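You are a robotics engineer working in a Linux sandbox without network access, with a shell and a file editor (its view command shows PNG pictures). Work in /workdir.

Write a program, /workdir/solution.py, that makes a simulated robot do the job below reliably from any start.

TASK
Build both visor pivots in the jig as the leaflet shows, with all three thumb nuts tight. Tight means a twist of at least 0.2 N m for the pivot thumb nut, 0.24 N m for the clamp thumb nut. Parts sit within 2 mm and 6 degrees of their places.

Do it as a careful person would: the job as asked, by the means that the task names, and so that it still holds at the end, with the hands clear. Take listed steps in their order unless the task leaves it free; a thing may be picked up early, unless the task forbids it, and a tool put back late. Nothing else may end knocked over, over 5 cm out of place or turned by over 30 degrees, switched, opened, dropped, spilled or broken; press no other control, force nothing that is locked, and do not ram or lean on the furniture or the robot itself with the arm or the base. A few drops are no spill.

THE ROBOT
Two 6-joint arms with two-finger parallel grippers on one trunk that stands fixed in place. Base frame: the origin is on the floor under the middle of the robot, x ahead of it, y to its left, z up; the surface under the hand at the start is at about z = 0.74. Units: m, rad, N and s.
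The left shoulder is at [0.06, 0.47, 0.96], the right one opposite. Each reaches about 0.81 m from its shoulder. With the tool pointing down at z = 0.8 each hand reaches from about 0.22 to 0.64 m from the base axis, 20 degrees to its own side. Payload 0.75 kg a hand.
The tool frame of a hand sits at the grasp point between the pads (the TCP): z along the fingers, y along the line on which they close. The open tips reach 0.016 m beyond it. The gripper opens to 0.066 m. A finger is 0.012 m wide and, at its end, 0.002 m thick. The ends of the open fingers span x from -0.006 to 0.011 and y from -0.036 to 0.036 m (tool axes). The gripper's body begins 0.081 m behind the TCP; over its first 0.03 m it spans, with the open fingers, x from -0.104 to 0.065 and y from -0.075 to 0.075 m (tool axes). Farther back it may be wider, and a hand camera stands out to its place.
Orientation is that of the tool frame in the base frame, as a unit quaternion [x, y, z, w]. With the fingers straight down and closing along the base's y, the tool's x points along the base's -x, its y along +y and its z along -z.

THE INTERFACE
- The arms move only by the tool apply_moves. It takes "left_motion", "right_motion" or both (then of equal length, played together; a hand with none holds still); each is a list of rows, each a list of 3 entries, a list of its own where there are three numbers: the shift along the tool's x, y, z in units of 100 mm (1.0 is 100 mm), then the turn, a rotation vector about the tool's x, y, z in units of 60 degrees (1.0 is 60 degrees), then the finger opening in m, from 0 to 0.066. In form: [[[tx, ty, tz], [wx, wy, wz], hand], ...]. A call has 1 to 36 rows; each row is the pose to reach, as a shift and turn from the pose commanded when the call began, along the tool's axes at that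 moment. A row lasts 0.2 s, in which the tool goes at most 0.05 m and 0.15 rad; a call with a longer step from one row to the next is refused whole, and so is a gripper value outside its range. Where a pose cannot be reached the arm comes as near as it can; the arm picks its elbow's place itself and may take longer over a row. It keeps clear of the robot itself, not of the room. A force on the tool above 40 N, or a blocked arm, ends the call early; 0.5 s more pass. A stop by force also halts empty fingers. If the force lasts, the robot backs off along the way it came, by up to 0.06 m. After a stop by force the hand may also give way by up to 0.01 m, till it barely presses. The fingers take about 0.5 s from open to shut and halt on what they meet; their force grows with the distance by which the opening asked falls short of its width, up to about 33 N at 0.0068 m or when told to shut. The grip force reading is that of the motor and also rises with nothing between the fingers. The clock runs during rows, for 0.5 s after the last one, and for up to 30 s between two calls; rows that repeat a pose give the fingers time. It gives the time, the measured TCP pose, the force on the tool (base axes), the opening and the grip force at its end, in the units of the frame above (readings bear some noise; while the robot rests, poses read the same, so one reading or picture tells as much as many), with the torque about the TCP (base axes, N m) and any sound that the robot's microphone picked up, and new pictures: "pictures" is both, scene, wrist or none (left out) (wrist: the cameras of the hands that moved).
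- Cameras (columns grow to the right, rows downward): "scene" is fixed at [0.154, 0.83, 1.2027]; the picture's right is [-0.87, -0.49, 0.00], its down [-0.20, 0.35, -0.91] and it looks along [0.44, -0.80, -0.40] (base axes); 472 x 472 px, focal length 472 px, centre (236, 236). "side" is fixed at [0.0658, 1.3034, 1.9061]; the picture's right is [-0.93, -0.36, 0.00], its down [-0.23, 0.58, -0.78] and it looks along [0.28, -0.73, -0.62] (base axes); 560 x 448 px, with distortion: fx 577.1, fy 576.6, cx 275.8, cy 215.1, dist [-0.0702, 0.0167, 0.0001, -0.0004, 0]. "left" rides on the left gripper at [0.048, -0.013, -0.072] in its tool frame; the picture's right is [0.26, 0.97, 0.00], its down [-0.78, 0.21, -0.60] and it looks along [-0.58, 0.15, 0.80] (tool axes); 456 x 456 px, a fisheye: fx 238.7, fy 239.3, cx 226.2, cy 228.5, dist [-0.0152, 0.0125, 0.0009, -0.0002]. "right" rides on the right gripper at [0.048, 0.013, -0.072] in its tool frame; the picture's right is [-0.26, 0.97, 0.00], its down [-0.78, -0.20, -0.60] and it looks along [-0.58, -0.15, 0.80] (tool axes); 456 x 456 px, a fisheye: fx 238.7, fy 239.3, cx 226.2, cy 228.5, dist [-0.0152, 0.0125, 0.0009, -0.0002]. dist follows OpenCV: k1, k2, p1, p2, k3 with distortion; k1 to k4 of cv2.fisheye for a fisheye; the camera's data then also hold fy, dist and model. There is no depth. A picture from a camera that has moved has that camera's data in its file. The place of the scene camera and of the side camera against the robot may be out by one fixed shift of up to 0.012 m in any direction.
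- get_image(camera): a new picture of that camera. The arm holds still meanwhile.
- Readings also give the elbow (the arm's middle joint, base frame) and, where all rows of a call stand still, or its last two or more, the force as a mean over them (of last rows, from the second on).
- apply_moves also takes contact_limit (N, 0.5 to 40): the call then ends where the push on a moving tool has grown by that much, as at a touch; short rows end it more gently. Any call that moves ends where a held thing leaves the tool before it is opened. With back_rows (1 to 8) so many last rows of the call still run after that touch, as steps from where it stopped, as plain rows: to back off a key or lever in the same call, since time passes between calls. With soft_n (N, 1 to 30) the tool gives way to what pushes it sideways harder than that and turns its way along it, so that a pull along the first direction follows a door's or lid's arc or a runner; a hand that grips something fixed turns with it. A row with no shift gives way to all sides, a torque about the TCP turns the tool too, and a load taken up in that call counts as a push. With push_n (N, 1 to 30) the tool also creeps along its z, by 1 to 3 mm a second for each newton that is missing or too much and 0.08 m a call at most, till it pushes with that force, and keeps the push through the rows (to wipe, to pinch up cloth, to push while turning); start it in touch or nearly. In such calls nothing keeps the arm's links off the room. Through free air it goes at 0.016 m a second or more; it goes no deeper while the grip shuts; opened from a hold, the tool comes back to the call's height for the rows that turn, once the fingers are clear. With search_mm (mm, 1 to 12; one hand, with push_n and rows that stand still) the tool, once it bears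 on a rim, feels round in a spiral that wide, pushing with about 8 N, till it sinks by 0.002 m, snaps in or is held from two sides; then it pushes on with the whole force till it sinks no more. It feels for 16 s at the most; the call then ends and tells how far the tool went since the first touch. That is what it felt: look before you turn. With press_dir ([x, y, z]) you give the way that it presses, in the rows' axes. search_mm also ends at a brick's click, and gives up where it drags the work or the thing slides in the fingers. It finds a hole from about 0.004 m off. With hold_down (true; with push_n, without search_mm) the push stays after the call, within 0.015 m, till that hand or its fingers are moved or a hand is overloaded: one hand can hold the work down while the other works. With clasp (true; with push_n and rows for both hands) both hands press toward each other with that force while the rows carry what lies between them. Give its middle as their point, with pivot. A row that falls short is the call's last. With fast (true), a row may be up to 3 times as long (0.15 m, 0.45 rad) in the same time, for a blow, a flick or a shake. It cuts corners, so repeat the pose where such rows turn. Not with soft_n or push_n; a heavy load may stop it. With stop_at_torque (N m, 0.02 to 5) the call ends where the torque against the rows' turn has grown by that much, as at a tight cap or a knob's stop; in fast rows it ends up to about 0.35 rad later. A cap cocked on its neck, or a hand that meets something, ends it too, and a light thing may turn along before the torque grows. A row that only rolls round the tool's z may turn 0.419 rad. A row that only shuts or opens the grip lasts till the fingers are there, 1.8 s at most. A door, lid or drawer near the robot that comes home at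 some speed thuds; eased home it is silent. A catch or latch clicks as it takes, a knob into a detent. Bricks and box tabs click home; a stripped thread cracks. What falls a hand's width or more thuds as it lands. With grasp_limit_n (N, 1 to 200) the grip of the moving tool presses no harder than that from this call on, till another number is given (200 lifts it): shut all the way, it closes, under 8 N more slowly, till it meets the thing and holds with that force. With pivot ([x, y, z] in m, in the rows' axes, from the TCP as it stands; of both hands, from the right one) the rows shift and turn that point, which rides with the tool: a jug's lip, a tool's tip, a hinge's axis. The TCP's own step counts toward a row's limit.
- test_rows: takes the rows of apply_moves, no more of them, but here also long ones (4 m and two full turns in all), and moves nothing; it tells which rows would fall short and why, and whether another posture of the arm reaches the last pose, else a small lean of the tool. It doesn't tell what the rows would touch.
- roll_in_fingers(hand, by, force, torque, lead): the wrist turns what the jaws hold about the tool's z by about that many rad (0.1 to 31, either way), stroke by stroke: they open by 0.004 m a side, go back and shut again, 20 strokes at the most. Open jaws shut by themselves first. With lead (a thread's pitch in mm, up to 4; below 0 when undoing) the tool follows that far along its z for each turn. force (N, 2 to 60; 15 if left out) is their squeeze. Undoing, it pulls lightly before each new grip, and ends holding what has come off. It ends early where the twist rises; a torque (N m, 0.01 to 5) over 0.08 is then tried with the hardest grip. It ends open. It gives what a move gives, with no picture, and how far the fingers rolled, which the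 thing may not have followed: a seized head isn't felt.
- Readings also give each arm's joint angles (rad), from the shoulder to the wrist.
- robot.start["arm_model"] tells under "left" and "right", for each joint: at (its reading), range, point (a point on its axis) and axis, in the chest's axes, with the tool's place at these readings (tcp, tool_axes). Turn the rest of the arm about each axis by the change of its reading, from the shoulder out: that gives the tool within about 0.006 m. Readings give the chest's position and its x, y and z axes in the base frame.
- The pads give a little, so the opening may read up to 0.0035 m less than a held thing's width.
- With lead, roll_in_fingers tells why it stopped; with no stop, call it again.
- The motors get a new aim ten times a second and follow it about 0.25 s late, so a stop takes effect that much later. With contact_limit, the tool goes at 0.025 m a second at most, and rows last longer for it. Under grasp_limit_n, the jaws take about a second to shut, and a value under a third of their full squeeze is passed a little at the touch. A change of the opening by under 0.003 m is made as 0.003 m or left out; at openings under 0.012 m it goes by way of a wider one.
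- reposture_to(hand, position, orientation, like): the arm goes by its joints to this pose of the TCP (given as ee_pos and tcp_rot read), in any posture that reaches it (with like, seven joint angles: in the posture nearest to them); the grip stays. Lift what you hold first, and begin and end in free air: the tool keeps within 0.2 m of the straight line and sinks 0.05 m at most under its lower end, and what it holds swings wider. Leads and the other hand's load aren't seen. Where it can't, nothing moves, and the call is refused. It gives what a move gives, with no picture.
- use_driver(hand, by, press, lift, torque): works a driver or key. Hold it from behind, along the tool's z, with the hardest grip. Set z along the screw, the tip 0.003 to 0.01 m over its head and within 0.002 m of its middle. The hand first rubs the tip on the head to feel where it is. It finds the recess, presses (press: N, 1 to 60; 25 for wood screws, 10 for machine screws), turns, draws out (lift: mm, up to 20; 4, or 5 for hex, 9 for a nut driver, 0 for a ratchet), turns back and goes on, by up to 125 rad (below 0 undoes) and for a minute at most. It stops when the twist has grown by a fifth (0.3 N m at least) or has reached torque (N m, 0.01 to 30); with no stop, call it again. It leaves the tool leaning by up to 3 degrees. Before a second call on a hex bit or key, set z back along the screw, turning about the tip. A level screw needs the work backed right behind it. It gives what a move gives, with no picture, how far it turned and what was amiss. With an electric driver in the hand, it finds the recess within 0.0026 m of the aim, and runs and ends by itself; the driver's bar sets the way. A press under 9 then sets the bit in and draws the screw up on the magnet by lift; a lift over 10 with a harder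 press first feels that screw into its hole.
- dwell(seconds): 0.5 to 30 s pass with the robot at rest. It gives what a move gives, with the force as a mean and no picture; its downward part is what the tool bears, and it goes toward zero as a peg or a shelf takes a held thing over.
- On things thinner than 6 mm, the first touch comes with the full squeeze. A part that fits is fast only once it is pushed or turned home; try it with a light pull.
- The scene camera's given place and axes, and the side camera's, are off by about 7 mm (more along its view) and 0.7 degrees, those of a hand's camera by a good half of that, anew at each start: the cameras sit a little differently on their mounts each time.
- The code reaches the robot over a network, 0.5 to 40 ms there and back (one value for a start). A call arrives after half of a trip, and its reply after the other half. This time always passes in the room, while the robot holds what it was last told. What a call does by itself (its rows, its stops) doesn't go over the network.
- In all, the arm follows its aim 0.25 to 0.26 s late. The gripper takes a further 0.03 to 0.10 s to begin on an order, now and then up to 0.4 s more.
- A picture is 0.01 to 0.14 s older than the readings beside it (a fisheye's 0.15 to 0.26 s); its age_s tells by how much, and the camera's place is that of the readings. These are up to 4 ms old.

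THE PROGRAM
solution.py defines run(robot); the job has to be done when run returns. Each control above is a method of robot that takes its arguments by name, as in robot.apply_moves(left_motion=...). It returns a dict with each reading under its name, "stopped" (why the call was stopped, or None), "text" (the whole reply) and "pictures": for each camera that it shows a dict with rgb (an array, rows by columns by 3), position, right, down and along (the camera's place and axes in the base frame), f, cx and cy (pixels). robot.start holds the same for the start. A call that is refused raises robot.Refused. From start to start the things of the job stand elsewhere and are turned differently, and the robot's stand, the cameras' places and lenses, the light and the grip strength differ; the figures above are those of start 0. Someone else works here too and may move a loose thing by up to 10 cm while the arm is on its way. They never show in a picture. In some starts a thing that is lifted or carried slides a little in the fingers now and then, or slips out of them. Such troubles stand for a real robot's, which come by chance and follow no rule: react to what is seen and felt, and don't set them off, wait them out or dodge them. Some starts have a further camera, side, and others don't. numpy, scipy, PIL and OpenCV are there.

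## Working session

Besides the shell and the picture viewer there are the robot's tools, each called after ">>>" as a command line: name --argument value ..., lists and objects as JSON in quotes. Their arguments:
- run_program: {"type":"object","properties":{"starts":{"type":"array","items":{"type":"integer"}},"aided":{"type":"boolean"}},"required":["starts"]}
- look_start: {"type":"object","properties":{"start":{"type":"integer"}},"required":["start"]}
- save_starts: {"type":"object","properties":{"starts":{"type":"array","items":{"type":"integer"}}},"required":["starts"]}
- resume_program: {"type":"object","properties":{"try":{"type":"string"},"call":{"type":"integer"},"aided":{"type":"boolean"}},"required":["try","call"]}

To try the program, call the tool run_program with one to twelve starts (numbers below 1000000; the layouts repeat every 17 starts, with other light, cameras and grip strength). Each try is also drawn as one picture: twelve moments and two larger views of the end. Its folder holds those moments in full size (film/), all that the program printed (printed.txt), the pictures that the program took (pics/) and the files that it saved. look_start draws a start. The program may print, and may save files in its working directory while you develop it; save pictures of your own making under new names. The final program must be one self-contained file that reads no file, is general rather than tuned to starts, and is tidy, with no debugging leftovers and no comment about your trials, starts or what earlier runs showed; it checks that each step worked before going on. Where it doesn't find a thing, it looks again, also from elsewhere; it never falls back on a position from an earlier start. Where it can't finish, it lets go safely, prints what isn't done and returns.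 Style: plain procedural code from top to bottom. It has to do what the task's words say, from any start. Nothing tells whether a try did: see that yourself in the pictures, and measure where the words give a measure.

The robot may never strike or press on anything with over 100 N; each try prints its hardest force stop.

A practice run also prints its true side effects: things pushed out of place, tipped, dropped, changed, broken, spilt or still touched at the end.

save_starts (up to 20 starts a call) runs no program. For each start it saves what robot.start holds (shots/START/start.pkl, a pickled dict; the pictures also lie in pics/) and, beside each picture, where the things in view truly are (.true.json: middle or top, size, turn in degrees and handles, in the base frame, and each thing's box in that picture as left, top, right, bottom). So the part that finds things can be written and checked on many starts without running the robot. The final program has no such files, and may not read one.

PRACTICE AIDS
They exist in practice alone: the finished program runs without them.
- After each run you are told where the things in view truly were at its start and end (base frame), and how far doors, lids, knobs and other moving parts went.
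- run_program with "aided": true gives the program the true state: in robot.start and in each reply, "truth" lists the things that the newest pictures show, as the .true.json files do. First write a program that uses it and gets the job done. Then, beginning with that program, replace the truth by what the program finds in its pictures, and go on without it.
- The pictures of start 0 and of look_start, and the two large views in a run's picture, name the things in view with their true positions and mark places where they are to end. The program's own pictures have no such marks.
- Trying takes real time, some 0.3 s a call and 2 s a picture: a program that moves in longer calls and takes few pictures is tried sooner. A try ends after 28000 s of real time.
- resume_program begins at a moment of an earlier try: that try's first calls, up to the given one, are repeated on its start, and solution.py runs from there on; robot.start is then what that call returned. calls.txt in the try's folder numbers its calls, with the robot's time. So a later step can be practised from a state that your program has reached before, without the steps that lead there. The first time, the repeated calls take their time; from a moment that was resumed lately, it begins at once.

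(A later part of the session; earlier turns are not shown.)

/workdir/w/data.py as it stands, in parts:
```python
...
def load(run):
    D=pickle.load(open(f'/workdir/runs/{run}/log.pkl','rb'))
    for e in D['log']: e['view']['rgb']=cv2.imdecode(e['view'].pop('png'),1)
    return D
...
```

```bash
cd /workdir; cat src/f_grip.py src/e_part.py
```

```text
# ---------------------------------------------------------------- planning grips and resting places

# For each part: where along it the pads take it, how high over its foot the fingertips end, its width there.
GRIPS = dict(plate=(13.5, 3.0, 53.3), clamp=(0, 5.5, 31.5), pawl=(-2, 3.5, 11.8), buffer=(0, 3.2, 12.5),
             catch=(13.5, 3.5, 12.0), wheel=(0, 3.3, 36.5), cover=(4, 2.8, 54.2), nut=(0, 3.5, 25.0))
HOUSING = np.array(list(product((-109, 70), (-80, 80), (-76, -146))))    # the gripper's body and its way in
HOUSING_PLANES = solid(HOUSING)
CELL = 2.5
CORNER = np.array([150, -750])
TAKEN = 99


def use(hand):
    """Gets the other arm out of this hand's way."""
    park(HANDS[hand == 'left'])


def standing(skip=None):
    """All that stands on the table, as (kind, pose)."""
    jig = state['things']['jig']
    return [('board', state['things'][hand]) for hand in HANDS] + [('jig', jig)] * (skip != 'jig') \
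        + [(kind, jig @ T) for kind, T in state['built'] if skip != 'jig'] \
        + [(part['kind'], part['pose']) for part in state['loose'] if part is not skip]


def hand_points(opening):
    """Points on the fingers."""
    blade = FINGER[0].reshape(2, 2, 2, 3)
    blade = np.array([blade[0] + (blade[1] - blade[0]) * k for k in (0, 0.07, 0.2, 0.4, 0.7, 1)])
    points = np.concatenate([(blade[:, 0] + (blade[:, 1] - blade[:, 0]) * k).reshape(-1, 3) for k in (0, 0.5, 1)])
    points = points + [0, opening / 2, 0]
    return np.r_[points, points * [1, -1, 1]]


def room(T, opening, things):
    """How near the hand comes to the table or to these things."""
    points = apply(T, np.r_[hand_points(opening), HOUSING])
    gaps, low = [points[:, 2].min() - TABLE], apply(T, HOUSING)[:, 2].min() < TABLE + 66
    for kind, U in things:
        if low:
            gaps.append(-depth_in(HOUSING_PLANES, apply(inv(T) @ U, SHAPES[kind]['edges'][::3, :3])).max())
        if norm(U[:2, 3] - T[:2, 3]) < 2 * SHAPES[kind]['size'] + 120:
            bodies = SHAPES[kind]['solids'] if is_over('jig', U[:3, 3]) else [SHAPES[kind]['hull']]
            gaps += [-depth_in(planes, apply(inv(U), points)).max() for planes in bodies]
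    return min(gaps)


def grip_on(kind, spin, pitch=0.0, roll=0.0, x=None):
    """The tool's pose in the part's frame, with the part in the middle of the pads."""
    return flat(GRIPS[kind][0] if x is None else x, 0, GRIPS[kind][1] + 2.5, spin) @ DOWN @ turn(y=pitch) \
        @ turn(x=roll) @ shift(-4, 0, 2.5 - TIP)


def spins(kind):
    return np.radians(np.arange(0, 360, 15 if SHAPES[kind].get('round') else 180))


def reachable(hand, T, limit=REACH - 10):
    """Whether the hand gets to a pose and to the place above it, with some turn of the wrist to spare."""
    if any(stretch(hand, U) > limit or not clear_of_trunk(U) for U in (T, T @ shift(z=-30))):
        return False
    q = posture(hand, T)
    return q is not None and abs(q[5]) < HIGHEST[5] - 0.2


def free_opening(T, width, things):
    """The opening with which the hand best gets down to a grip, and the room that it then has."""
    openings = [min(OPEN, width + extra) for extra in (14, 10, 7)]
    return max(((o, min(2.5, room(T, o, things), (o - width) / 2 - 2.5)) for o in openings), key=lambda c: c[1])


def floor_plan(skip):
    """The height of the free surfaces over the table, and TAKEN elsewhere."""
    plan = np.zeros((260, 600), np.uint8)
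    for kind, T in standing(skip):
        outline = cv2.convexHull(cells_of(apply(T, SHAPES[kind]['corners']))[:, ::-1].astype(np.int32))
        cv2.fillConvexPoly(plan, outline, 8 if kind == 'board' else TAKEN)
    return plan


def cells_of(points):
    return np.round((points[..., :2] - CORNER) / CELL).astype(int).clip(0, (259, 599))


def footprint(kind, margin):
    """Points that cover a part's outline, widened by a margin."""
    low, high = SHAPES[kind]['corners'].min(0) - margin, SHAPES[kind]['corners'].max(0) + margin
    xs, ys = (np.linspace(a, b, int((b - a) / 7) + 2) for a, b in zip(low[:2], high[:2]))
    points = np.array([(x, y, 0) for x in xs for y in ys])
    return points[norm(points) < high[0] + 1] if SHAPES[kind].get('round') else points


def resting_places(part, takers):
    """Poses in which a part would lie flat and free where one of these hands reaches it from straight above."""
    kind, plan, front = part['kind'], floor_plan(part), state['front']
    sides = [state['things'][hand][1, 3] for hand in HANDS]
    grid = np.array([(x, y, 0) for x in np.arange(front + 30, front + 290, 8.0)
                     for y in np.arange(sides[1] - 100, sides[0] + 100, 8.0)])
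    far = np.min([norm((grid - arms[hand]['shoulder'])[:, :2]) for hand in takers], 0)
    grid, places = grid[(far < REACH - 24) & (far > 290)], []
    for margin in (24, 15):
        for yaw in np.radians(np.arange(0, 360, 15)):
            U = turn(z=yaw) @ shift(-GRIPS[kind][0])
            points = grid[:, None] + apply(U, footprint(kind, margin))
            heights = plan[tuple(np.moveaxis(cells_of(points), -1, 0))]
            good = (np.ptp(heights, axis=1) == 0) & (heights[:, 0] < TAKEN) & (points[..., 0].min(1) > front)
            cost = norm(grid[:, :2] - middle_of(part)[:2]) + 300 * (margin < 20)
            places += [(cost[k], shift(*grid[k, :2], TABLE + heights[k, 0].item()) @ U) for k in np.flatnonzero(good)]
    return np.array([T for _, T in sorted(places, key=lambda pair: pair[0])]).reshape(-1, 4, 4)


def rough_grips(part):
    """All ways to take a part as it lies, the plainest first: (tool in the part's frame, width)."""
    kind, found = part['kind'], []
    x, _, width = GRIPS[kind]
    places = [(spin, x, width, 0) for spin in spins(kind)]
    if kind in ('pawl', 'catch'):
        middle, length = SHAPES[kind]['middle'][0], np.ptp(SHAPES[kind]['corners'][:, 0])
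        places += [(spin, middle + d, width, 0.1) for spin in spins(kind) for d in (-5, 5)]
        places += [(spin + np.pi / 2, middle, length, 0.5) for spin in spins(kind)]
    if kind in ('plate', 'cover'):
        places += [(spin, other, width, 0.2) for spin in spins(kind) for other in (-8, 26, 42)]
    for spin, x, width, cost in places:
        for pitch in np.radians(np.arange(-135, 225, 7.5)):
            for roll in [0] + [k * 3 / width for k in (-1, 1)]:
                G = grip_on(kind, spin, pitch, roll, x)
                lean = tilt_of(part['pose'] @ G @ DOWN)
                if lean < 0.9:
                    found.append((cost + lean + tilt_of(G @ DOWN) + abs(roll) * width / 8, G, width))
    return [(G, width) for _, G, width in sorted(found, key=lambda c: c[0])]


def plan_move(part, takers):
    """A way to take a part and lay it down flat for one of the takers: (hand, grip, opening, tool at the end)."""
    things, grips = standing(part), rough_grips(part)
    nearest = sorted(HANDS, key=lambda h: norm(middle_of(part) - arms[h]['shoulder']))
    for goals in (resting_places(part, takers), resting_places(part, nearest[:1])):
        for needed in (2.0, 0.7):
            for hand in nearest:
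                for G, width in grips:
                    if stretch(hand, part['pose'] @ G) > REACH - 10:
                        continue
                    opening, gap = free_opening(part['pose'] @ G, width, things)
                    if gap < needed:
                        G = G @ shift(z=-1.5)
                        opening, gap = free_opening(part['pose'] @ G, width, things)
                    if gap < needed or not reachable(hand, part['pose'] @ G):
                        continue
                    end = way_down(hand, goals @ righted(part['kind'], G), opening, things)
                    if end is not None:
                        return hand, G, opening, end
    return None


def way_down(hand, ends, opening, things):
    """An early one of these poses of the tool that the hand reaches with room to let go, or None."""
    far = norm((ends @ [0, 0, -WRIST, 1])[:, :3] - arms[hand]['shoulder'])
    ends = ends[(far < REACH - 20) & (far > 300)][:200:5]
    return next((T for T in ends if reachable(hand, T) and room(T, opening, things) > 1), None)


def righted(kind, G):
    """The tool's pose to a resting place when it sets a part down as upright as the hand's lean allows."""
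    lean, pad = tilt_of(G @ DOWN), apply(G, [4, 0, TIP - 2.5])
    axis = unit(np.cross(G[:3, 2], [0, 0, -1]))
    U = shift(*pad) @ turn(*axis * max(0, lean - 0.8)) @ shift(*-pad)
    tips = apply(U @ G, hand_points(15))[:, 2].min()
    return shift(z=max(1 - lowest(kind, U), 2.2 - tips)) @ U @ G


def plan_drag(part, hand):
    """A way to draw a part toward the shoulder with shut fingers behind it: (poses of the tool, shift), or None."""
    middle, things, found = middle_of(part), standing(part), []
    points, inward = apply(part['pose'], SHAPES[part['kind']]['edges'][:, :3]), arms[hand]['shoulder'] - middle
    for slant, height in product(np.arange(-1, 1.1, 0.2), (2.5, 10.5)):
        U = flat(*middle[:2], TABLE + height, np.arctan2(inward[1], inward[0]) + slant)
        along, aside, up = apply(inv(U), points).T
        path = [within_reach(hand, U @ flat(along[abs(aside) < 12].min() + x, 0, TIP, np.pi) @ DOWN, REACH - 14)
                for x in range(-22, 51, 12)]
        if up[abs(aside) < 12].max() > 3 and all(reachable(hand, T, REACH) and room(T, 0, things) > 1 for T in path):
            rub = max(depth_in(SHAPES[kind]['hull'], apply(inv(T), points + U[:3, 0] * d)).max()
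                      for kind, T in things for d in (20, 40, 60))
            found.append((max(rub, 0) + 3 * abs(slant) + height / 2, path, 57 * U[:3, 0]))
    return min(found, key=lambda c: c[0])[1:] if found else None


# ---------------------------------------------------------------- taking and laying down

def settle_at(hand, goal, tolerance=1.2, **options):
    """Moves to a pose, and again while it has come to rest off it. Tells whether it has got there."""
    move(hand, goal, pace=14, rest=1, **options)
    gap = pose_gap(goal, tool(hand))
    note('   arrive', gap * [1, 1, 1, 1e3, 1e3, 1e3])  #D
    for _ in range(3):
        if abs(pose_gap(goal, tool(hand))[:3]).max() > tolerance:
            move(hand, goal, rest=1, **options)
            note('   again ', pose_gap(goal, tool(hand)) * [1, 1, 1, 1e3, 1e3, 1e3])  #D
    return norm(pose_gap(goal, tool(hand))[:3]) < tolerance + 3


def in_hand(hand, view, slack=1.0):
    """Fits the held part to a view of the fingers. Tells whether it is still there."""
    hold, view = arms[hand]['holds'], dict(prepare(view), q=None)
    kind, expected = hold['kind'], hold['pose']
    spread = np.array([2, 1, 0.5, 0.01, 0.03, 0.02]) * slack
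    if SHAPES[kind].get('round'):
        expected = expected @ turn(z=-yaw_of(DOWN @ expected))
        spread[5] = 0.001
    starts = [expected, slide(kind, [expected], view, 12)[0][1]]
    result = max((fit(kind, T, [view], spread, prior=expected) for T in starts), key=lambda r: r['score'])
    note('   in hand', kind, unstep(inv(expected) @ result['pose']) * [1, 1, 1, 1e3, 1e3, 1e3],  #D
         round(result['score'], 2), round(result['seen'], 2), 'gap %.1f' % gap_of(hand))  #D
    hold['pose'] = result['pose']
    return result['score'] > 0.35


def take(hand, part, G, opening):
    """Picks a part up with the grip G. Tells whether the hand has it."""
    kind = part['kind']
    use(hand)
    arms[hand]['opening'] = opening
    travel(hand, part['pose'] @ G @ shift(z=-30))
    renew_command(hand)
    view = take_view(hand)
    start = slide(kind, [part['pose']], view, 16)[0][1]
    result = fit(kind, start, [view], [4, 4, 0.1, 0.002, 0.002, 0.001 if SHAPES[kind].get('round') else 0.05])
    keep('hover', view, kind=kind, pose=result['pose'])  #D
    note('take', hand, kind, unstep(inv(part['pose']) @ result['pose']) * [1, 1, 1, 1e3, 1e3, 1e3],  #D
         round(result['score'], 2))  #D
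    if result['score'] < 0.42 or norm((result['pose'] - part['pose'])[:3, 3]) > 7:
        return False
    part['pose'] = result['pose']
    if not settle_at(hand, part['pose'] @ G):
        draw_back(hand)
        return False
    set_fingers(hand, 0, pictures='wrist', grasp_limit_n=200)
    held = inv(tool(hand)) @ part['pose']
    held[1, 3] -= apply(held, [apply(G, [4, 0, TIP - 2.5])[0], 0, 5])[1]
    view = take_view(hand)
    arms[hand]['holds'] = dict(kind=kind, pose=held, gap=gap_of(hand))
    state['loose'] = [other for other in state['loose'] if other is not part]
    gripped = gap_of(hand) > 4 and in_hand(hand, view)
    keep('closed', view, kind=kind, held=arms[hand]['holds']['pose'])  #D
    if gripped:
        draw_back(hand)
    else:
        let_go(hand, opening)
    return gripped


def let_go(hand, opening):
    """Opens the fingers and draws them back from what they held."""
    if arms[hand]['holds']:
        release(hand)
    set_fingers(hand, min(OPEN, opening))
    draw_back(hand)


def put_down(hand, end, opening):
    travel(hand, end @ shift(z=-30))
    move(hand, end, pace=14, rest=1)
    let_go(hand, opening)


def draw_near(part):
    """Draws a part toward the nearer shoulder."""
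    hand = min(HANDS, key=lambda h: norm(middle_of(part) - arms[h]['shoulder']))
    plan = plan_drag(part, hand)
    if plan is None:
        raise Trouble('there is no way to take the %s' % part['kind'])
    path, d = plan
    note('drag', hand, part['kind'], show(path[0] @ DOWN), d)  #D
    use(hand)
    set_fingers(hand, 0, grasp_limit_n=200)
    travel(hand, path[0] @ shift(z=-30))
    settle_at(hand, path[0])
    move(hand, *path[1:], pace=8, rest=1)
    note('   dragged', pose_gap(path[-1], tool(hand))[:3])  #D
    move(hand, shift(*d[:2] / -8, 3) @ tool(hand))
    draw_back(hand)
    part['pose'] = shift(*d) @ part['pose']


def lay_aside(part, takers):
    """Lays a part down flat and free, if it can be where one of the takers reaches it. With no grip, draws it nearer."""
    plan = plan_move(part, takers)
    if plan is None:
        return draw_near(part)
    hand, G, opening, end = plan
    note('lay aside', hand, part['kind'], 'grip', show(G @ DOWN), 'to', show(end @ DOWN))  #D
    if take(hand, part, G, opening):
        put_down(hand, end, opening)


def free_hand(hand):
    """After a mishap: lays down what the hand holds, or lets go where it is, and lifts it clear."""
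    hold = arms[hand]['holds']
    if hold:
        draw_back(hand)
        part, opening = dict(kind=hold['kind'], pose=tool(hand) @ hold['pose']), min(OPEN, hold['gap'] + 10)
        end = way_down(hand, resting_places(part, [hand]) @ righted(hold['kind'], inv(hold['pose'])), opening, standing())
        if end is None:
            raise Trouble('there is no room to lay down the %s' % hold['kind'])
        put_down(hand, end, opening)
    elif tool(hand)[2, 3] < CLEAR - 40:
        let_go(hand, gap_of(hand) + 9)


# ---------------------------------------------------------------- loose parts

def middle_of(part):
    return apply(part['pose'], SHAPES[part['kind']]['middle'])


def lowest(kind, T):
    return apply(T, SHAPES[kind]['corners'])[:, 2].min()


def is_over(name, point, margin=0.0):
    reach = SHAPES['jig' if name == 'jig' else 'board']['corners'].max(0)[:2] + margin
    return (abs(apply(inv(state['things'][name]), point)[:2]) < reach).all()


def levels_at(point):
    """The heights at which a part may lie there."""
    if is_over('jig', point, 5):
        return TABLE + DECK + np.array([0, 9, 19, -DECK][:4 if len(state['built']) else 1])
    return [TABLE + 8 * any(is_over(hand, point) for hand in HANDS)]


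def viewpoint(hand, point, distance, bearing, slant):
    """A pose from which the camera sees a point past the fingertips, looking by slant toward the bearing."""
    out = point - arms[hand]['shoulder']
    for lean in np.arange(0, 1.1, 0.06):
        for spin in (np.pi / 2, -np.pi / 2, np.pi) if point[0] > state['front'] + 270 else (0, np.pi / 2):
            T = shift(*point) @ turn(z=np.arctan2(out[1], out[0])) @ turn(y=-lean) \
                @ turn(slant * np.sin(bearing), -slant * np.cos(bearing)) @ turn(z=spin) @ DOWN \
                @ turn(y=0.2) @ shift(-36, 0, -distance)
            if stretch(hand, T) < REACH - 6 and T[2, 3] > TABLE + 68 and clear_of_trunk(T) \
                    and posture(hand, T) is not None:
                return T
    raise Trouble('the %s hand cannot look at %s' % (hand, point.round()))


def attitudes(kind, any_way):
    """The ways in which a part may be turned: flat, or else also leaning on an edge, on its side or upside down."""
    yaws = [0] if SHAPES[kind].get('round') else np.radians(np.arange(0, 360, 10))
    if not any_way:
        return [turn(z=yaw) for yaw in yaws]
    if SHAPES[kind].get('round'):
        leans = [turn(z=a) @ turn(x=b) for a in np.radians(np.arange(0, 360, 30)) for b in (0.25, 0.5, 0.75)]
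        return leans + [turn(z=a) @ turn(x=np.pi / 2) for a in np.radians(np.arange(0, 180, 15))]
    leans = [turn(y=0.3), turn(y=-0.3)]
    if SHAPES[kind]['size'] < 35:
        leans += [turn(x=a) for a in (0.6, -0.6, np.pi / 2)] + [turn(y=0.6), turn(y=-0.6)]
    else:
        leans += [turn(x=0.35), turn(x=-0.35)]
    if kind == 'catch':
        leans += [turn(x=-np.pi / 2), turn(x=np.pi) @ turn(y=-0.18)]
    return [turn(z=yaw) @ lean for yaw in yaws for lean in leans]


def guesses(kind, point, level, turns, views, radius):
    """The few poses near a point that match two views best."""
    middle, found = SHAPES[kind]['middle'], []
    eyes = [camera(view)[:3, 3] for view in views]
    starts = [shift(*point[:2], level - lowest(kind, R @ shift(*-middle))) @ R @ shift(*-middle) for R in turns]
    for first, T in slide(kind, starts, views[0], radius, blur=1 + radius / 25)[:10]:
        for size in (1, 0.5) if SHAPES[kind]['size'] > 25 else ():
            nudges = np.r_[np.zeros((1, 3)), np.eye(3), -np.eye(3)] * [0.16, 0.12, 0.06] * size
            first, T = slide(kind, [T @ shift(*middle) @ turn(*d) @ shift(*-middle) for d in nudges], views[0], 4,
                             blur=1 + size)[0]
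        second, U = slide(kind, [T], views[1], 18, blur=1.5)[0]
        a, b = (unit(apply(pose, middle) - eye) for pose, eye in zip((T, U), eyes))
        along = np.linalg.lstsq(np.transpose([a, -b]), eyes[1] - eyes[0], rcond=None)[0]
        miss = norm(eyes[0] + a * along[0] - eyes[1] - b * along[1])
        found.append((first + second / (1 + (miss / 4) ** 2),
                      shift(*eyes[0] + a * along[0] - apply(T, middle)) @ T))
    return [T for _, T in sorted(found, key=lambda pair: -pair[0])[:5]]


def measure(kind, point, views, radius):
    """The pose of a part near a point, and whether it lies flat."""
    spread = [6, 6, 6, 0.3, 0.3, 0.001 if SHAPES[kind].get('round') else 0.3]
    results = []
    for any_way in (False, True):
        results += [fit(kind, T, views, spread, reaches=(4, 3, 2, 2, 1.5)) for level in levels_at(point)
                    for T in guesses(kind, point, level, attitudes(kind, any_way), views, radius)]
        best = max(results, key=lambda r: r['score'] - 0.12 * (tilt_of(r['pose']) > 2))
        best['flat'] = tilt_of(best['pose']) < 0.02 + 2.2 / SHAPES[kind]['size']
        if best['flat'] and best['score'] > 0.68:
            break
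    T, middle = best['pose'], SHAPES[kind]['middle']
    best['raw'] = T  #D
    if best['flat']:
        T = flat(*apply(T, middle), yaw_of(T)) @ shift(*-middle)
    if lowest(kind, T) < TABLE + 14 or not is_over('jig', apply(T, middle), SHAPES[kind]['size']):
        corners = apply(T, SHAPES[kind]['corners'])
        T = shift(z=max(TABLE + 8 * any(is_over(hand, p, -2.5) for hand in HANDS) - p[2] for p in corners)) @ T
    return dict(best, pose=T)


def examine(part):
    """Takes a close look at a loose part from two sides, and from two more if that doesn't show it."""
    point = middle_of(part)
    hand = min(HANDS, key=lambda h: norm(point - arms[h]['shoulder']))
    use(hand)
    arms[hand]['opening'] = OPEN
    for bearings in ((1.3, -1.3), (-2.3, 0.7)):
        views = [look_from(hand, viewpoint(hand, point, 70, bearing, 0.3)) for bearing in bearings]
        result = measure(part['kind'], point, views, 30)
        for view in views:  #D
            keep('examine', view, kind=part['kind'], pose=result['pose'], point=point)  #D
        note('examine', part['kind'], show(result['pose']), show(result['raw'])[[2, 4]], result['flat'], round(result['score'], 2))  #D
        built = [state['things']['jig'] @ T for kind, T in state['built'] if kind == part['kind']]
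        if result['score'] > 0.52 and all(norm((result['pose'] - T)[:3, 3]) > 9 for T in built):
            return part.update(pose=result['pose'], flat=result['flat'])
    state['mistaken'].append(part)
    raise Trouble('the %s is not where it seemed to be' % part['kind'])
```

```bash
cd /workdir; cat w/dbg.py; grep -n -E "MISHAP|=====|lay aside|drag|examine|take |pull|push|plan" runs/028_start68/dbg.txt | cut -c1-200 | head -120
```

```text
import sys,re
r=sys.argv[1];a=int(sys.argv[2]) if len(sys.argv)>2 else 0;b=int(sys.argv[3]) if len(sys.argv)>3 else 99999
skip=sys.argv[4] if len(sys.argv)>4 else 'found|next|again|arrive|risen'
pend='';last=0
for l in open('/workdir/runs/%s/dbg.txt'%r):
    m=re.match(r'\[(\d+) (\d+)s\] *(.*)',l)
    if not m: 
        if a<=last<=b: print(l.rstrip()[:150])
        continue
    c=last=int(m[1]);t=re.sub(r'\s+',' ',m[3]).replace('[ ','[').replace(' ]',']').replace('-0. ','0 ').replace('. ',' ').replace('.]',']')
    if not a<=c<=b or re.match(skip,t): continue
    if t.startswith(('in hand','work')) and 'full' not in skip:
        v=[float(x) for x in re.search(r'\[(.*?)\]',t)[1].split()];rest=t.split(']')[1].split()
        big=max(map(abs,v[:3]))>1.0 or max(map(abs,v[3:]))>25 or float(rest[0])<0.55
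        pend+=' {%s%s %s}'%(t[0],'['+' '.join('%g'%x for x in v[:3])+' | '+' '.join('%.0f'%x for x in v[3:])+']' if big else '',rest[0][1:]);continue
    if t.startswith('peck'):
        p=re.findall(r'\[(.*?)\]',t);t='p%s aim[%s] miss[%s] tilt[%s] Fz%s'%(t.split()[1],p[0],p[1],' '.join('%.0f'%float(x) for x in p[2].split()[:2]),p[3].split()[2])
    if t.startswith('> '): t=t[:110]
    print(('%d %ss '%(c,m[2]) if t.startswith(('=','MIS','exam','lay','pull')) else '%d '%c)+t+pend);pend=''
29:[38 97s] ===== ('plate', 0)
30:[38 97s] plan 531.8098 inf [512.4  -8.  740.  156.3   0. ] front 280.0
32:[39 114s] pull left [513.   -8.6 771.9] [-50.4  32.5   0. ] 0.4
34:[43 122s]    pulled [-45.1  33.1   3.7] 11.9
37:[48 132s] plan 411.62332 inf [467.8  24.2 739.  157.4   0.1] front 280.0
39:[51 141s] push right 1 -0.6 [344.4   5.1 761.6  67.    0.3] [394.5 120.3 761.4  30.8  29.7]
41:[55 150s]    pushed [ -2.1 -11.4 -25. ] [ -6.3 -12.6   2.8]
44:[61 163s] plan 447.9829 inf [470.7  33.9 740.8 152.    0.1] front 280.0
46:[62 166s] pull right [470.7  33.6 770.7] [-45.5 -55.8   0. ] 0.36
48:[66 174s]    pulled [-42.2 -54.6   3.7] 11.299999999999999
51:[72 190s] plan 342.34125 inf [428.2 -21.1 737.4 157.5   0.1] front 280.0
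53:[74 196s] push right 1 -0.3 [306.1 -41.1 761.5  67.4   0.2] [324.8  25.8 761.4  49.4   0.2]
55:[77 202s]    pushed [  3.4  -4.5 -11.3] [-12.5 -21.8   1.4]
58:[82 214s] plan 280.52368 inf [441.4   5.5 739.9 142.7   0.2] front 280.0
60:[83 217s] pull right [441.5   4.3 769.1] [-10.1 -21.8   0. ] 0.16
62:[87 223s]    pulled [-11.3 -19.1   1.2] 9.0
65:[94 240s] plan 271.7952 inf [429.7 -14.1 737.9 144.5   0.2] front 280.0
67:[96 246s] push right 1 -0.3 [305.8  -6.5 761.3  54.5   0.2] [338.9  54.5 761.2  36.5   4.5]
69:[99 252s]    pushed [  5.   -6.3 -11. ] [-15.2 -18.8   2.5]
72:[105 265s] plan 244.68677 inf [448.2   9.1 740.4 129.2   0.2] front 280.0
74:[106 268s] pull right [448.4   9.  770.5] [-11.3 -14.    0. ] 0.2
76:[110 273s]    pulled [-12.7 -11.9   0.6] 9.299999999999999
79:[117 291s] plan 163.77148 inf [435.3  -1.9 740.6 132.6   0.3] front 280.0
81:[118 293s] pull right [435.2  -2.7 769.2] [-30.  -37.4   0. ] 0.12
83:[122 300s]    pulled [-29.8 -37.2   1.5] 8.4
86:[128 317s] plan 8.205858 8.205858 [405.5 -40.3 737.9 131.5   0.2] front 280.0
87:[131 328s] examine plate [433.8 226.  748.  152.    0. ] [746.    0.5] True 0.67
88:[134 335s] take left plate [-0.4 -0.7 -0.1  0.1 -0.1  0.8] 0.76
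113:[156 370s] ===== ('plate', 1)
114:[159 379s] examine plate [ 424.6 -244.3  748.   -87.4    0. ] [747.6   0.5] True 0.75
115:[162 385s] take right plate [-0.6  0.4  0.1  0.3 -0.  -2.6] 0.74
135:[180 413s] ===== ('clamp', 0)
136:[183 422s] examine clamp [ 463.7 -393.8  748.     0.     0. ] [745.8   3. ] True 0.75
137:[186 426s] take right clamp [ 1.6  0.4  0.  -0.   0.   0. ] 0.71
211:[291 616s] ===== ('pawl', 1)
212:[294 626s] examine pawl [ 645.1 -323.4  741.9   -0.6   16. ] [740.7  16. ] False 0.75
213:[294 626s] lay aside right pawl grip [-3.4  0.  19.8  0.  22.5] to [ 564.6 -362.7  768.8    0.    22.5]
214:[297 634s] take right pawl [-0.2 -0.4 -0.   0.1  0.  -0.2] 0.73
217:[307 656s] examine pawl [ 568.5 -363.4  748.     0.     0. ] [746.2   1.1] True 0.89
218:[310 662s] take right pawl [-1.1 -0.3 -0.  -0.2  0.  -4.2] 0.79
233:[325 684s] ===== ('pawl', 0)
234:[329 698s] examine pawl [ 598.6  207.1  740.  -170.7    0. ] [746.1   1.3] True 0.79
235:[329 698s] lay aside left pawl grip [-12.2  -5.9  20.1 -89.7   8.6] to [555.8 247.4 769.1 -89.7   8.6]
236:[334 712s] take left pawl [  0.9  -1.5   0.   -0.   -0.  -26.7] 0.55
241:[342 729s] examine pawl [ 598.9  205.5  740.  -170.2    0. ] [746.5   1.8] True 0.79
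242:[342 729s] lay aside left pawl grip [-13.3   0.4  19.9  90.   15. ] to [554.7 253.7 768.9  90.   15. ]
243:[345 736s] take left pawl [-0.5  4.5  0.  -0.  -0.  17.2] 0.53
248:[354 755s] examine pawl [ 600.7  202.8  740.  -170.2    0. ] [747.1   0.8] True 0.75
249:[354 755s] lay aside left pawl grip [-13.3  -7.3  17.8 -90.   15. ] to [554.7 246.  766.8 -90.   15. ]
250:[359 769s] take left pawl [  1.1  -0.3   0.   -0.   -0.  -17.6] 0.55
255:[367 786s] examine pawl [ 600.7  196.6  740.  -170.4    0. ] [746.5   2.3] True 0.8
256:[367 786s] lay aside left pawl grip [ 3.7  0.  18.7  0.   7.5] to [560.3 253.3 767.7 180.    7.5]
257:[370 792s] take left pawl [ 1.7  0.5  0.  -0.  -0.  13. ] 0.53
262:[380 815s] examine pawl [ 603.3  195.6  740.  -170.2    0. ] [746.6   0.9] True 0.8
263:[380 815s] lay aside left pawl grip [ 5.3  0.  17.8  0.  15. ] to [558.7 253.3 766.8 180.   15. ]
264:[383 822s] take left pawl [ 0.   0.5  0.   0.   0.  20.1] 0.57
269:[393 844s] examine pawl [ 607.1  195.   740.  -169.3    0. ] [747.3   1.2] True 0.77
270:[393 844s] lay aside left pawl grip [ 5.3  0.  17.8  0.  15. ] to [558.7 253.3 766.8 180.   15. ]
271:[396 851s] take left pawl [-0.4  0.5  0.   0.1  0.  13.9] 0.55
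276:[401 857s] MISHAP the pawl cannot be taken
298:[425 905s] ===== ('pawl', 0)
301:[430 929s] examine pawl [ 612.8  193.9  740.  -168.3    0. ] [746.5   2. ] True 0.78
302:[430 929s] lay aside left pawl grip [ 5.3  0.  17.8  0.  15. ] to [550.  246.  766.8 -90.   15. ]
303:[433 936s] take left pawl [ 0.   0.2  0.   0.1 -0.   4.6] 0.55
308:[443 959s] examine pawl [ 613.8  194.4  740.  -167.7    0. ] [746.7   1.8] True 0.81
309:[443 959s] lay aside left pawl grip [ 5.3  0.  17.8  0.  15. ] to [550.  246.  766.8 -90.   15. ]
310:[446 965s] take left pawl [-0.   0.4  0.   0.   0.  14.9] 0.55
315:[456 988s] examine pawl [ 617.9  193.6  740.  -166.8    0. ] [747.    2.7] True 0.8
316:[456 988s] lay aside left pawl grip [ 5.3  0.  17.8  0.  15. ] to [550.  246.  766.8 -90.   15. ]
317:[459 995s] take left pawl [ 0.3  0.2  0.   0.   0.  18.1] 0.59
322:[469 1018s] examine pawl [ 623.   193.7  740.  -165.6    0. ] [746.4   2.6] True 0.81
323:[469 1018s] lay aside left pawl grip [ 7.4  0.  18.1  0.  22.5] to [542.  251.9 767.1 -90.   22.5]
324:[472 1025s] take left pawl [-0.6  0.6  0.   0.1 -0.  17.8] 0.61
329:[482 1048s] examine pawl [ 623.2  194.6  740.  -165.1    0. ] [746.3   2.4] True 0.79
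330:[482 1048s] lay aside left pawl grip [ 7.4  0.  18.1  0.  22.5] to [542.  251.9 767.1 -90.   22.5]
331:[485 1055s] take left pawl [-0.9  0.9  0.   0.2 -0.  11.9] 0.59
336:[495 1078s] examine pawl [ 628.1  194.3  740.  -164.     0. ] [746.6   2.9] True 0.8
337:[495 1078s] lay aside left pawl grip [ 7.4  0.  18.1  0.  22.5] to [542.  251.9 767.1 -90.   22.5]
338:[498 1084s] take left pawl [-0.8  0.8  0.   0.1 -0.  25.8] 0.59
343:[503 1090s] MISHAP the pawl cannot be taken
365:[527 1138s] ===== ('pawl', 0)
368:[532 1162s] examine pawl [ 634.6  194.2  740.  -162.6    0. ] [746.5   3.6] True 0.82
369:[532 1162s] lay aside left pawl grip [ 7.4  0.  18.1  0.  22.5] to [566.  286.6 767.1  90.   22.5]
370:[535 1168s] take left pawl [-0.9  0.4  0.   0.1 -0.  20.3] 0.58
375:[545 1191s] examine pawl [ 638.7  193.1  740.  -161.8    0. ] [746.7   3.2] True 0.83
376:[545 1191s] lay aside left pawl grip [ 8.9  0.  16.8  0.  30. ] to [566.  288.1 765.8  90.   30. ]
377:[548 1198s] take left pawl [-2.2  0.5  0.   0.1  0.  13.8] 0.53
382:[558 1221s] examine pawl [ 647.4  192.7  740.  -159.9    0. ] [746.9   1.5] True 0.85
383:[558 1221s] lay aside left pawl grip [ 8.9  0.  16.8  0.  30. ] to [566.  288.1 765.8  90.   30. ]
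384:[561 1228s] take left pawl [-2.4  0.2  0.   0.1  0.  10.2] 0.54
389:[571 1251s] examine pawl [ 655.1  192.9  740.  -158.1    0. ] [745.7   2.8] True 0.84
390:[571 1251s] lay aside left pawl grip [  3.8  -0.   20.2 180.   37.5] to [566.  283.1 769.2 -90.   37.5]
391:[575 1261s] take left pawl [-13.6  -2.3   0.   -0.    0.1 -36.5] 0.45
392:[578 1272s] examine pawl [ 654.9  192.6  740.  -158.4    0. ] [746.6   2.5] True 0.85
393:[578 1272s] lay aside left pawl grip [  3.8  -0.   20.2 180.   37.5] to [566.  283.1 769.2 -90.   37.5]
394:[582 1281s] take left pawl [-12.3  -2.2   0.   -0.    0.1 -15.7] 0.43
395:[585 1292s] examine pawl [ 654.8  192.9  740.  -158.4    0. ] [745.7   2.3] True 0.85
396:[585 1292s] lay aside left pawl grip [  3.8  -0.   20.2 180.   37.5] to [566.  283.1 769.2 -90.   37.5]
397:[589 1301s] take left pawl [-13.1  -1.5   0.   -0.    0.1 -17. ] 0.44
398:[589 1301s] MISHAP the pawl cannot be taken
420:[612 1347s] ===== ('pawl', 0)
423:[617 1372s] examine pawl [ 655.   192.7  740.  -158.4    0. ] [746.2   2.2] True 0.84
424:[617 1372s] lay aside left pawl grip [  3.8  -0.   20.2 180.   37.5] to [544.2 181.3 761.2  -0.   37.5]
425:[621 1382s] take left pawl [-12.7  -2.2   0.    0.    0.  -34.6] 0.44
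426:[624 1393s] examine pawl [ 655.2  193.   740.  -158.5    0. ] [746.2   2.2] True 0.84
427:[624 1393s] lay aside left pawl grip [  3.8  -0.   20.2 180.   37.5] to [544.2 181.3 761.2  -0.   37.5]
428:[628 1402s] take left pawl [-12.7  -2.    0.    0.    0.  -47.4] 0.49
429:[631 1413s] examine pawl [ 654.   193.1  740.  -158.5    0. ] [746.2   2.3] True 0.84
430:[631 1413s] lay aside left pawl grip [  3.8  -0.   20.2 180.   37.5] to [544.2 181.3 761.2  -0.   37.5]
431:[635 1423s] take left pawl [-12.9  -1.3   0.   -0.    0.1 -11.3] 0.47
432:[638 1434s] examine pawl [ 654.4  193.1  740.  -158.5    0. ] [746.2   2. ] True 0.85
433:[638 1434s] lay aside left pawl grip [  3.8  -0.   20.2 180.   37.5] to [544.2 181.3 761.2  -0.   37.5]
434:[642 1443s] take left pawl [-12.6  -2.    0.   -0.    0.1 -47.1] 0.46
435:[645 1454s] examine pawl [ 654.7  193.2  740.  -158.4    0. ] [747.    2.2] True 0.85
436:[645 1454s] lay aside left pawl grip [  3.8  -0.   20.2 180.   37.5] to [544.2 181.3 761.2  -0.   37.5]
437:[649 1464s] take left pawl [-12.5  -1.8   0.    0.    0.  -37.5] 0.43
438:[652 1475s] examine pawl [ 654.9  192.9  740.  -158.3    0. ] [746.6   2.6] True 0.86
439:[652 1475s] lay aside left pawl grip [  3.8  -0.   20.2 180.   37.5] to [544.2 181.3 761.2  -0.   37.5]
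440:[656 1484s] take left pawl [-12.2  -1.7   0.   -0.    0.1 -19.8] 0.42
441:[656 1484s] MISHAP the pawl cannot be taken
```

```bash
cd /workdir; export OMP_NUM_THREADS=1 OPENBLAS_NUM_THREADS=1; ls runs/028_start68 runs/028_start68/film | head -40; cat w/t_crop.py; python - <<'E'
import pickle,numpy as np
np.set_printoptions(suppress=True,precision=1)
L=pickle.load(open('runs/028_start68/log.pkl','rb'))
for k,T in L['state']['things'].items(): print(k,T[:3,3],np.degrees(np.arctan2(T[1,0],T[0,0])))
last=None
for e in L['log']:
    if e['truth'] and e['call']<345:
        for t in e['truth']:
            if 'board' in t['name'] or 'tray' in t['name']:
                s=(t['name'],t['centre'],t['yaw'])
                if s!=last: print(e['call'],e['tag'],s)
                last=s
print(set(t['name'] for e in L['log'] if e['truth'] for t in e['truth']))
E
```

```text
runs/028_start68:
calls.txt
dbg.txt
film
film.png
log.pkl
pics
printed.txt
solution.py

runs/028_start68/film:
00_0s.png
01_34s.png
02_97s.png
03_152s.png
04_245s.png
05_344s.png
06_531s.png
07_734s.png
08_904s.png
09_1059s.png
10_1304s.png
11_1490s.png
"""t_crop.py RUN size pad calls...   (RUN may be changed inline)"""
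import sys,time;sys.path.insert(0,'w')
from data import *
g=lib();G=type('G',(),g);g['note']=lambda *a:None
size=int(sys.argv[1]);pad=int(sys.argv[2]);out=[]
for a in sys.argv[3:]:
    if '_' in a: D=load(a);G.arms.update(D['arms']);G.state.update(D['state']);continue
    raw=a.endswith('r');a=a.rstrip('r')
    for e in [e for e in D['log'] if str(e['call'])==a][:1]:
        v=e['view'];items=[]
        if 'held' in e: items.append((e['kind'],G.view_tool(v)@e['held']))
        if 'pose' in e: items.append((e['kind'],e['pose']))
        if 'jig' in e: items+=[(k,e['jig']@T) for k,T in e['built'][::-1]]+[('jig',e['jig'])]
        im=draw(g,v,items,size=size,pad=pad,crop=bool(items),dots=not raw);cv2.putText(im,'%s %d'%(e['tag'],e['call']),(4,14),0,.5,(0,255,255));out.append(im)
mont(out[:24],'/workdir/w/a.png',max(1,1600//size))
left [508.9 335.3 740. ] 1.737523947779925
right [ 500.3 -302.7  740. ] 0.5194333048644801
jig [404.1 -39.4 738.8] 131.6020137911249
{'pivot cover', 'back plate', 'pivot thumb nut', 'buffer', 'ratchet wheel', 'pivot jig', 'release catch', 'clamp thumb nut', 'pawl'}
```

```bash
cd /workdir; cat src/d_find.py
```

```text
# ---------------------------------------------------------------- the table from above

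BOARDS_APART = 610.0
HUES = dict(catch=31, pawl=63, clamp=85, cover=-147, buffer=-117)      # degrees, as colours_of measures them


def grid_of(cell):
    """The places of the cells of a map of the table: rows along x, columns along y."""
    return np.stack(np.meshgrid(np.arange(150, 740, cell), np.arange(-650, 750, cell), indexing='ij'), -1)


def from_above(views, points, feature):
    """The mean over all views of a feature of the table as it looks from above, the steepest views counting most."""
    total, weight = 0, 0.02
    for view in views:
        C = camera(prepare(view))
        white = np.percentile([other['rgb'][100:300:4, 130:330:4] for other in views if other['hand'] == view['hand']],
                              60, axis=(0, 1, 2))
        pixels = project(view, apply(inv(C), points))
        steep = (((C[2, 3] - points[..., 2]) / norm(points - C[:3, 3]) - 0.45) / 0.45).clip(0, 1)
        seen = (cv2.erode(is_free(view, pixels).astype(np.uint8), np.ones((7, 7))) * steep ** 3)[..., None]
        total = total + feature(sample(view['sharp'], pixels) * np.float32(150 / white)) * seen.astype(np.float32)
        weight = weight + seen
    return (total / weight).astype(np.float32)


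def colours_of(image):
    """Lightness, redness and yellowness against the table."""
    red, green, blue = np.moveaxis(np.log((image + 6) / 156), -1, 0)
    return (red + green + blue) / 3, red - green, (red + green - 2 * blue) * 0.578


def outline_match(kind, grain, cell, yaw=0.0):
    """How well the edges of a shape's top match a grain image from above, for each place of its origin."""
    rows = SHAPES[kind]['edges']
    rows = rows[(rows[:, 11] > 0.5) & (abs(rows[:, 2] - SHAPES[kind]['height']) < 0.1)]
    places, along = (apply(turn(z=yaw), rows[:, k:k + 3]) for k in (0, 3))
    half = int(abs(places[:, :2]).max() / cell) + 2
    kernel = np.zeros((2 * half + 1, 2 * half + 1, 2), np.float32)
    wanted = np.c_[along[:, 0] ** 2 - along[:, 1] ** 2, -2 * along[:, 0] * along[:, 1]]
    np.add.at(kernel, tuple(np.round(places[:, :2] / cell + half).astype(int).T), wanted * rows[:, 12:13])
    return sum(cv2.filter2D(grain[..., k], -1, kernel[..., k], borderType=cv2.BORDER_CONSTANT)
               for k in (0, 1)) / rows[:, 12].sum()


def area_match(kind, image, cell, yaw, rim):
    """By how much an image from above is higher inside a shape than on a rim round it, for each place of its middle."""
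    half = int((SHAPES[kind]['size'] + rim) / cell) + 2
    corners = apply(turn(z=yaw), SHAPES[kind]['corners'] - SHAPES[kind]['middle'])[:, 1::-1] / cell + half
    inside = np.zeros((2 * half + 1,) * 2, np.uint8)
    cv2.fillConvexPoly(inside, cv2.convexHull(np.round(corners * 16).astype(np.int32)), 1, shift=4)
    around = cv2.dilate(inside, np.ones((3, 3)), iterations=round(rim / cell)) - inside
    return cv2.filter2D(image, -1, inside / inside.sum() - around / around.sum(), borderType=cv2.BORDER_CONSTANT)


def fixture_map(views):
    """The table from above: the grain of its edges, and how yellow its pale surfaces are."""
    def feature(image):
        _, red, yellow = colours_of(image)
        return np.dstack([edge_grain(image), (yellow / 0.08).clip(-1, 1) * (np.hypot(red, yellow) < 0.3)])

    points = np.insert(grid_of(2.5), 2, TABLE + 10, axis=-1)
    return cv2.GaussianBlur(from_above(views, points, feature), (0, 0), 1.5)


def best_place(kind, image, yaws, yellower, middle, leeway):
    """The pose, within leeway of middle, in which a board or the jig best matches a fixture map."""
    points = grid_of(2.5)
    scores = np.array([outline_match(kind, image, 2.5, yaw) + yellower * area_match(kind, image[..., 2], 2.5, yaw, 25)
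                       for yaw in yaws])
    k, i, j = np.unravel_index(np.where((abs(points - middle) < leeway).all(-1), scores, -9).argmax(), scores.shape)
    return flat(*points[i, j], TABLE, yaws[k])


def find_fixtures(views):
    """Rough poses of the jig and of the two boards to either side of it: the left board and the jig are bluer than
    the table, the right board is yellower. Also finds the table's front edge."""
    image, slants = fixture_map(views), np.radians(np.arange(-24, 25, 3))
    left = best_place('board', image, slants, -1, (450, 360), (120, 200))
    right = best_place('board', image, slants, 1, left[:2, 3] - (0, BOARDS_APART), 80)
    middle = (left + right)[:2, 3] / 2
    xs, ys = grid_of(2.5)[:, 0, 0], grid_of(2.5)[0, :, 1]
    across = np.percentile(-image[:, abs(ys - middle[1]) < 300, 0], 40, axis=1)
    state['front'] = xs[np.where(abs(middle[0] - xs - 197) < 42, across, -9).argmax()]
    jig = best_place('jig', image, np.radians(np.arange(0, 180, 3)), -0.7, middle, (190, 170))
    return dict(left=left, right=right, jig=jig)


def find_parts(views):
    """Rough poses of all parts that are still to be fitted: by their colours, and wheels and pivot nuts by their
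    rims and dark holes or, where they lean, by edges that run all ways."""
    def feature(image):
        light, red, yellow = colours_of(image)
        vivid, grain = np.hypot(red, yellow), cv2.blur(edge_grain(image), (2, 2))
        maps = [(vivid > 0.45) * (abs(wrap(np.arctan2(yellow, red) - np.radians(hue))) < 0.2) for hue in HUES.values()]
        maps.append(((-light - 0.35) / 0.3).clip(0, 1) * (vivid < 0.35))
        grey = cv2.blur(np.float32((vivid < 0.3) & (light > -1)), (15, 15)) ** 2
        all_ways = (cv2.blur(norm(grain), (21, 21)) - norm(cv2.blur(grain, (21, 21)))) * ~on_jig
        radius = norm(np.mgrid[-14:15, -14:15].T) * cell
        for kind, hole, share in (('wheel', 6.35, 0), ('nut', 3.4, 0.6)):
            inside, disc = radius < hole - 0.5, (radius > hole + 1.5) & (radius < SHAPES[kind]['size'] - 2)
            darker = (cv2.filter2D(light, -1, disc / disc.sum() - inside / inside.sum()) / 0.6).clip(0, 1)
            match = outline_match(kind, grain, cell) + 0.6 * darker
            maps.append((cv2.dilate(match, np.ones((5, 5))) + share * all_ways) * grey)
        return np.dstack(maps).astype(np.float32)

    cell, things, parts = 1.25, state['things'], []
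    x, y = np.moveaxis(grid_of(cell), -1, 0)
    on_jig = (abs(apply(inv(things['jig']), np.dstack([x, y, x * 0]))[..., :2]) < (135, 55)).all(-1)
    points = np.dstack([x, y, TABLE + 12 + 20 * on_jig])
    zone = (abs(x - state['front'] - 195) < 187) & (y < things['left'][1, 3] + 150) & (y > things['right'][1, 3] - 260)
    maps = cv2.GaussianBlur(from_above(views, points, feature), (0, 0), 1) * zone[..., None]
    for kind, image in zip(list(HUES) + ['plate', 'wheel', 'nut'], np.moveaxis(maps, -1, 0)):
        yaws = [0] if SHAPES[kind].get('round') else np.radians(np.arange(0, 360 if kind == 'plate' else 180, 12))
        grey = kind in ('wheel', 'nut')
        scores = np.array([image if grey else area_match(kind, image, cell, yaw, 8) for yaw in yaws])
        known = [(other, things['jig'] @ T) for other, T in state['built']] + [(p['kind'], p['pose']) for p in parts]
        for other, T in known:
            if other == kind or grey and other in ('wheel', 'clamp'):
                radius = SHAPES[other]['size'] + (10 if other == kind else 3)
                scores *= norm((points - apply(T, SHAPES[other]['middle']))[..., :2]) > radius
        if state['built'] and kind != STEPS[len(state['built'])][0]:
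            scores *= ~on_jig
        for part in state['mistaken']:
            scores *= 1 - 0.4 * (part['kind'] == kind) * (norm((points - middle_of(part))[..., :2]) < 20)
        for _ in range(sum(job[0] == kind for job in STEPS[len(state['built']):])):
            k, i, j = np.unravel_index(scores.argmax(), scores.shape)
            note('found', kind, points[i, j], round(float(scores.max()), 2))  #D
            if scores[k, i, j] > 0.1:
                pose = flat(*points[i, j] - [0, 0, 8], yaws[k]) @ shift(*-SHAPES[kind]['middle'][:2])
                parts.append(dict(kind=kind, pose=pose, flat=False))
            scores *= norm(points - points[i, j]) > min(2 * SHAPES[kind]['size'], 50)
        note('  next', kind, round(float(scores.max()), 2))  #D
    return parts


# ---------------------------------------------------------------- calibration

def find_mount(hand, views):
    """Sets the camera's place on the hand by the fingertips, which stand still in all its views."""
    mean = np.mean([view['rgb'] for view in views], 0).astype(np.float32)
    view = dict(views[0], q=None, sharp=mean, grain=edge_grain(mean), free=np.ones(mean.shape[:2], bool))
    line = range(-16, 17, 4)
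    starts = slide('fingers', [shift(x, y, z) for x in line for y in line for z in line], view, 6, blur=2, level=False)[:12]
    result = max((fit('fingers', start, [view], [8, 8, 8, 0.004, 0.004, 0.004], prior=np.eye(4), reaches=(5, 3, 2, 2))
                  for _, start in starts), key=lambda r: r['score'])
    note('mount', hand, unstep(result['pose']) * [1, 1, 1, 1e3, 1e3, 1e3], round(result['score'], 2))  #D
    if result['score'] < 0.6:
        raise Trouble('the %s camera does not show the fingertips' % hand)
    arms[hand]['mount'] = inv(result['pose']) @ arms[hand]['mount']


def sighting(name, view, result):
    """A fitted pose as a measurement between camera and thing, weighted with the arm's own scatter."""
    U = inv(result['pose']) @ camera(view)
    carry = np.block([[U[:3, :3], np.cross(U[:3, 3], U[:3, :3].T).T], [np.zeros((3, 3)), U[:3, :3]]])
    scatter = carry @ np.diag([0.35] * 3 + [0.0015] * 3) ** 2 @ carry.T
    firmness = result['information'] @ np.linalg.inv(np.eye(6) + scatter @ result['information'])
    values, vectors = np.linalg.eigh((firmness + firmness.T) / 2)
    return dict(name=name, hand=view['hand'], q=view['q'], U=U, weight=(vectors * np.sqrt(values.clip(0))).T)


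def adjust(sightings, things):
    """Finds the errors of both arms, and the poses of things that lie flat, that explain all sightings."""
    names = list(things)
    usual = np.tile([0.04] * 6 + [0.5] * 3 + [0.005] * 3, 2)

    def placed(x):
        return {name: things[name] @ flat(d[0], d[1], 0, d[2]) for name, d in zip(names, x[24:].reshape(-1, 3))}

    def misses(x, poses, s):
        errors = x[12 * HANDS.index(s['hand']):][:12]
        C = forward(s['hand'], s['q'] + errors[:6]) @ mount(s['hand'], errors)
        return s['weight'] @ pose_gap(s['U'] @ inv(C) @ poses[s['name']], np.eye(4))

    x = np.r_[arms['left']['errors'], arms['right']['errors'], np.zeros(3 * len(names))]
    scale = np.r_[usual, [50, 50, 0.2] * len(names)]
    for tolerance in (30, 8, 4, 3):
        trials = [x + 1e-4 * d for d in np.diag(scale)]
        poses, moved = placed(x), [placed(t) for t in trials]
        H, g = np.eye(len(x)), x / scale
        for s in sightings:
            used = np.r_[12 * HANDS.index(s['hand']) + np.arange(12), 24 + 3 * names.index(s['name']) + np.arange(3)]
            r = misses(x, poses, s)
            J = np.transpose([misses(trials[k], moved[k], s) - r for k in used]) / 1e-4
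            s['miss'] = norm(r)
            trust = 1 / (1 + (s['miss'] / tolerance) ** 2)
            H[np.ix_(used, used)] += trust * J.T @ J
            g[used] += trust * J.T @ r
        x = x - scale * np.linalg.solve(H, g)
    arms['left']['errors'], arms['right']['errors'] = x[:12], x[12:24]
    things.update(placed(x))


def sight(name, kind, T, view, radius):
    """Looks for a large thing in one view, up to radius pixels from where it is expected."""
    rows = visible_edges(kind, T, prepare(view))
    if is_free(view, in_picture(rows, view, inv(camera(view)) @ T)[0]).mean() < 0.45 \
            or norm(camera(view)[:3, 3] - T[:3, 3]) > 340:
        return []
    starts = [T]
    if radius:
        starts = [T @ turn(z=a) for a in np.array([-1, 0, 1]) * radius / 600]
        T = slide(kind, starts, view, radius, blur=1 + radius / 18, level=False)[0][1]
        starts = [T @ shift(x, 0, z) for x in (-radius / 3, 0, radius / 3) for z in (-radius / 4, 0, radius / 4)]
        starts = [pose for _, pose in slide(kind, starts, view, 6, blur=2, level=False)[:4]]
    results = [fit(kind, start, [view], [12, 12, 12, 0.05, 0.05, 0.05], reaches=(5, 3, 2, 1.5)[0 if radius else 1:])
               for start in starts]
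    result = max(results, key=lambda r: r['score'])
    return [dict(sighting(name, view, result), score=result['score'])] if result['score'] > 0.3 else []


def calibrate(views, things):
    """Learns the arms' and cameras' errors from views of the jig and the boards, and corrects their poses."""
    for radius in (36, 10, 0):
        sightings = [s for view in views for name, T in things.items()
                     for s in sight(name, 'jig' if name == 'jig' else 'board', T, view, radius)]
        adjust(sightings, things)
    note('calibration', len(sightings), np.array([s['miss'] for s in sightings]))  #D
    for hand in HANDS:  #D
        note(hand, arms[hand]['errors'] * np.repeat([1e3, 1e3, 1, 1e3], 3))  #D
    return sightings
```

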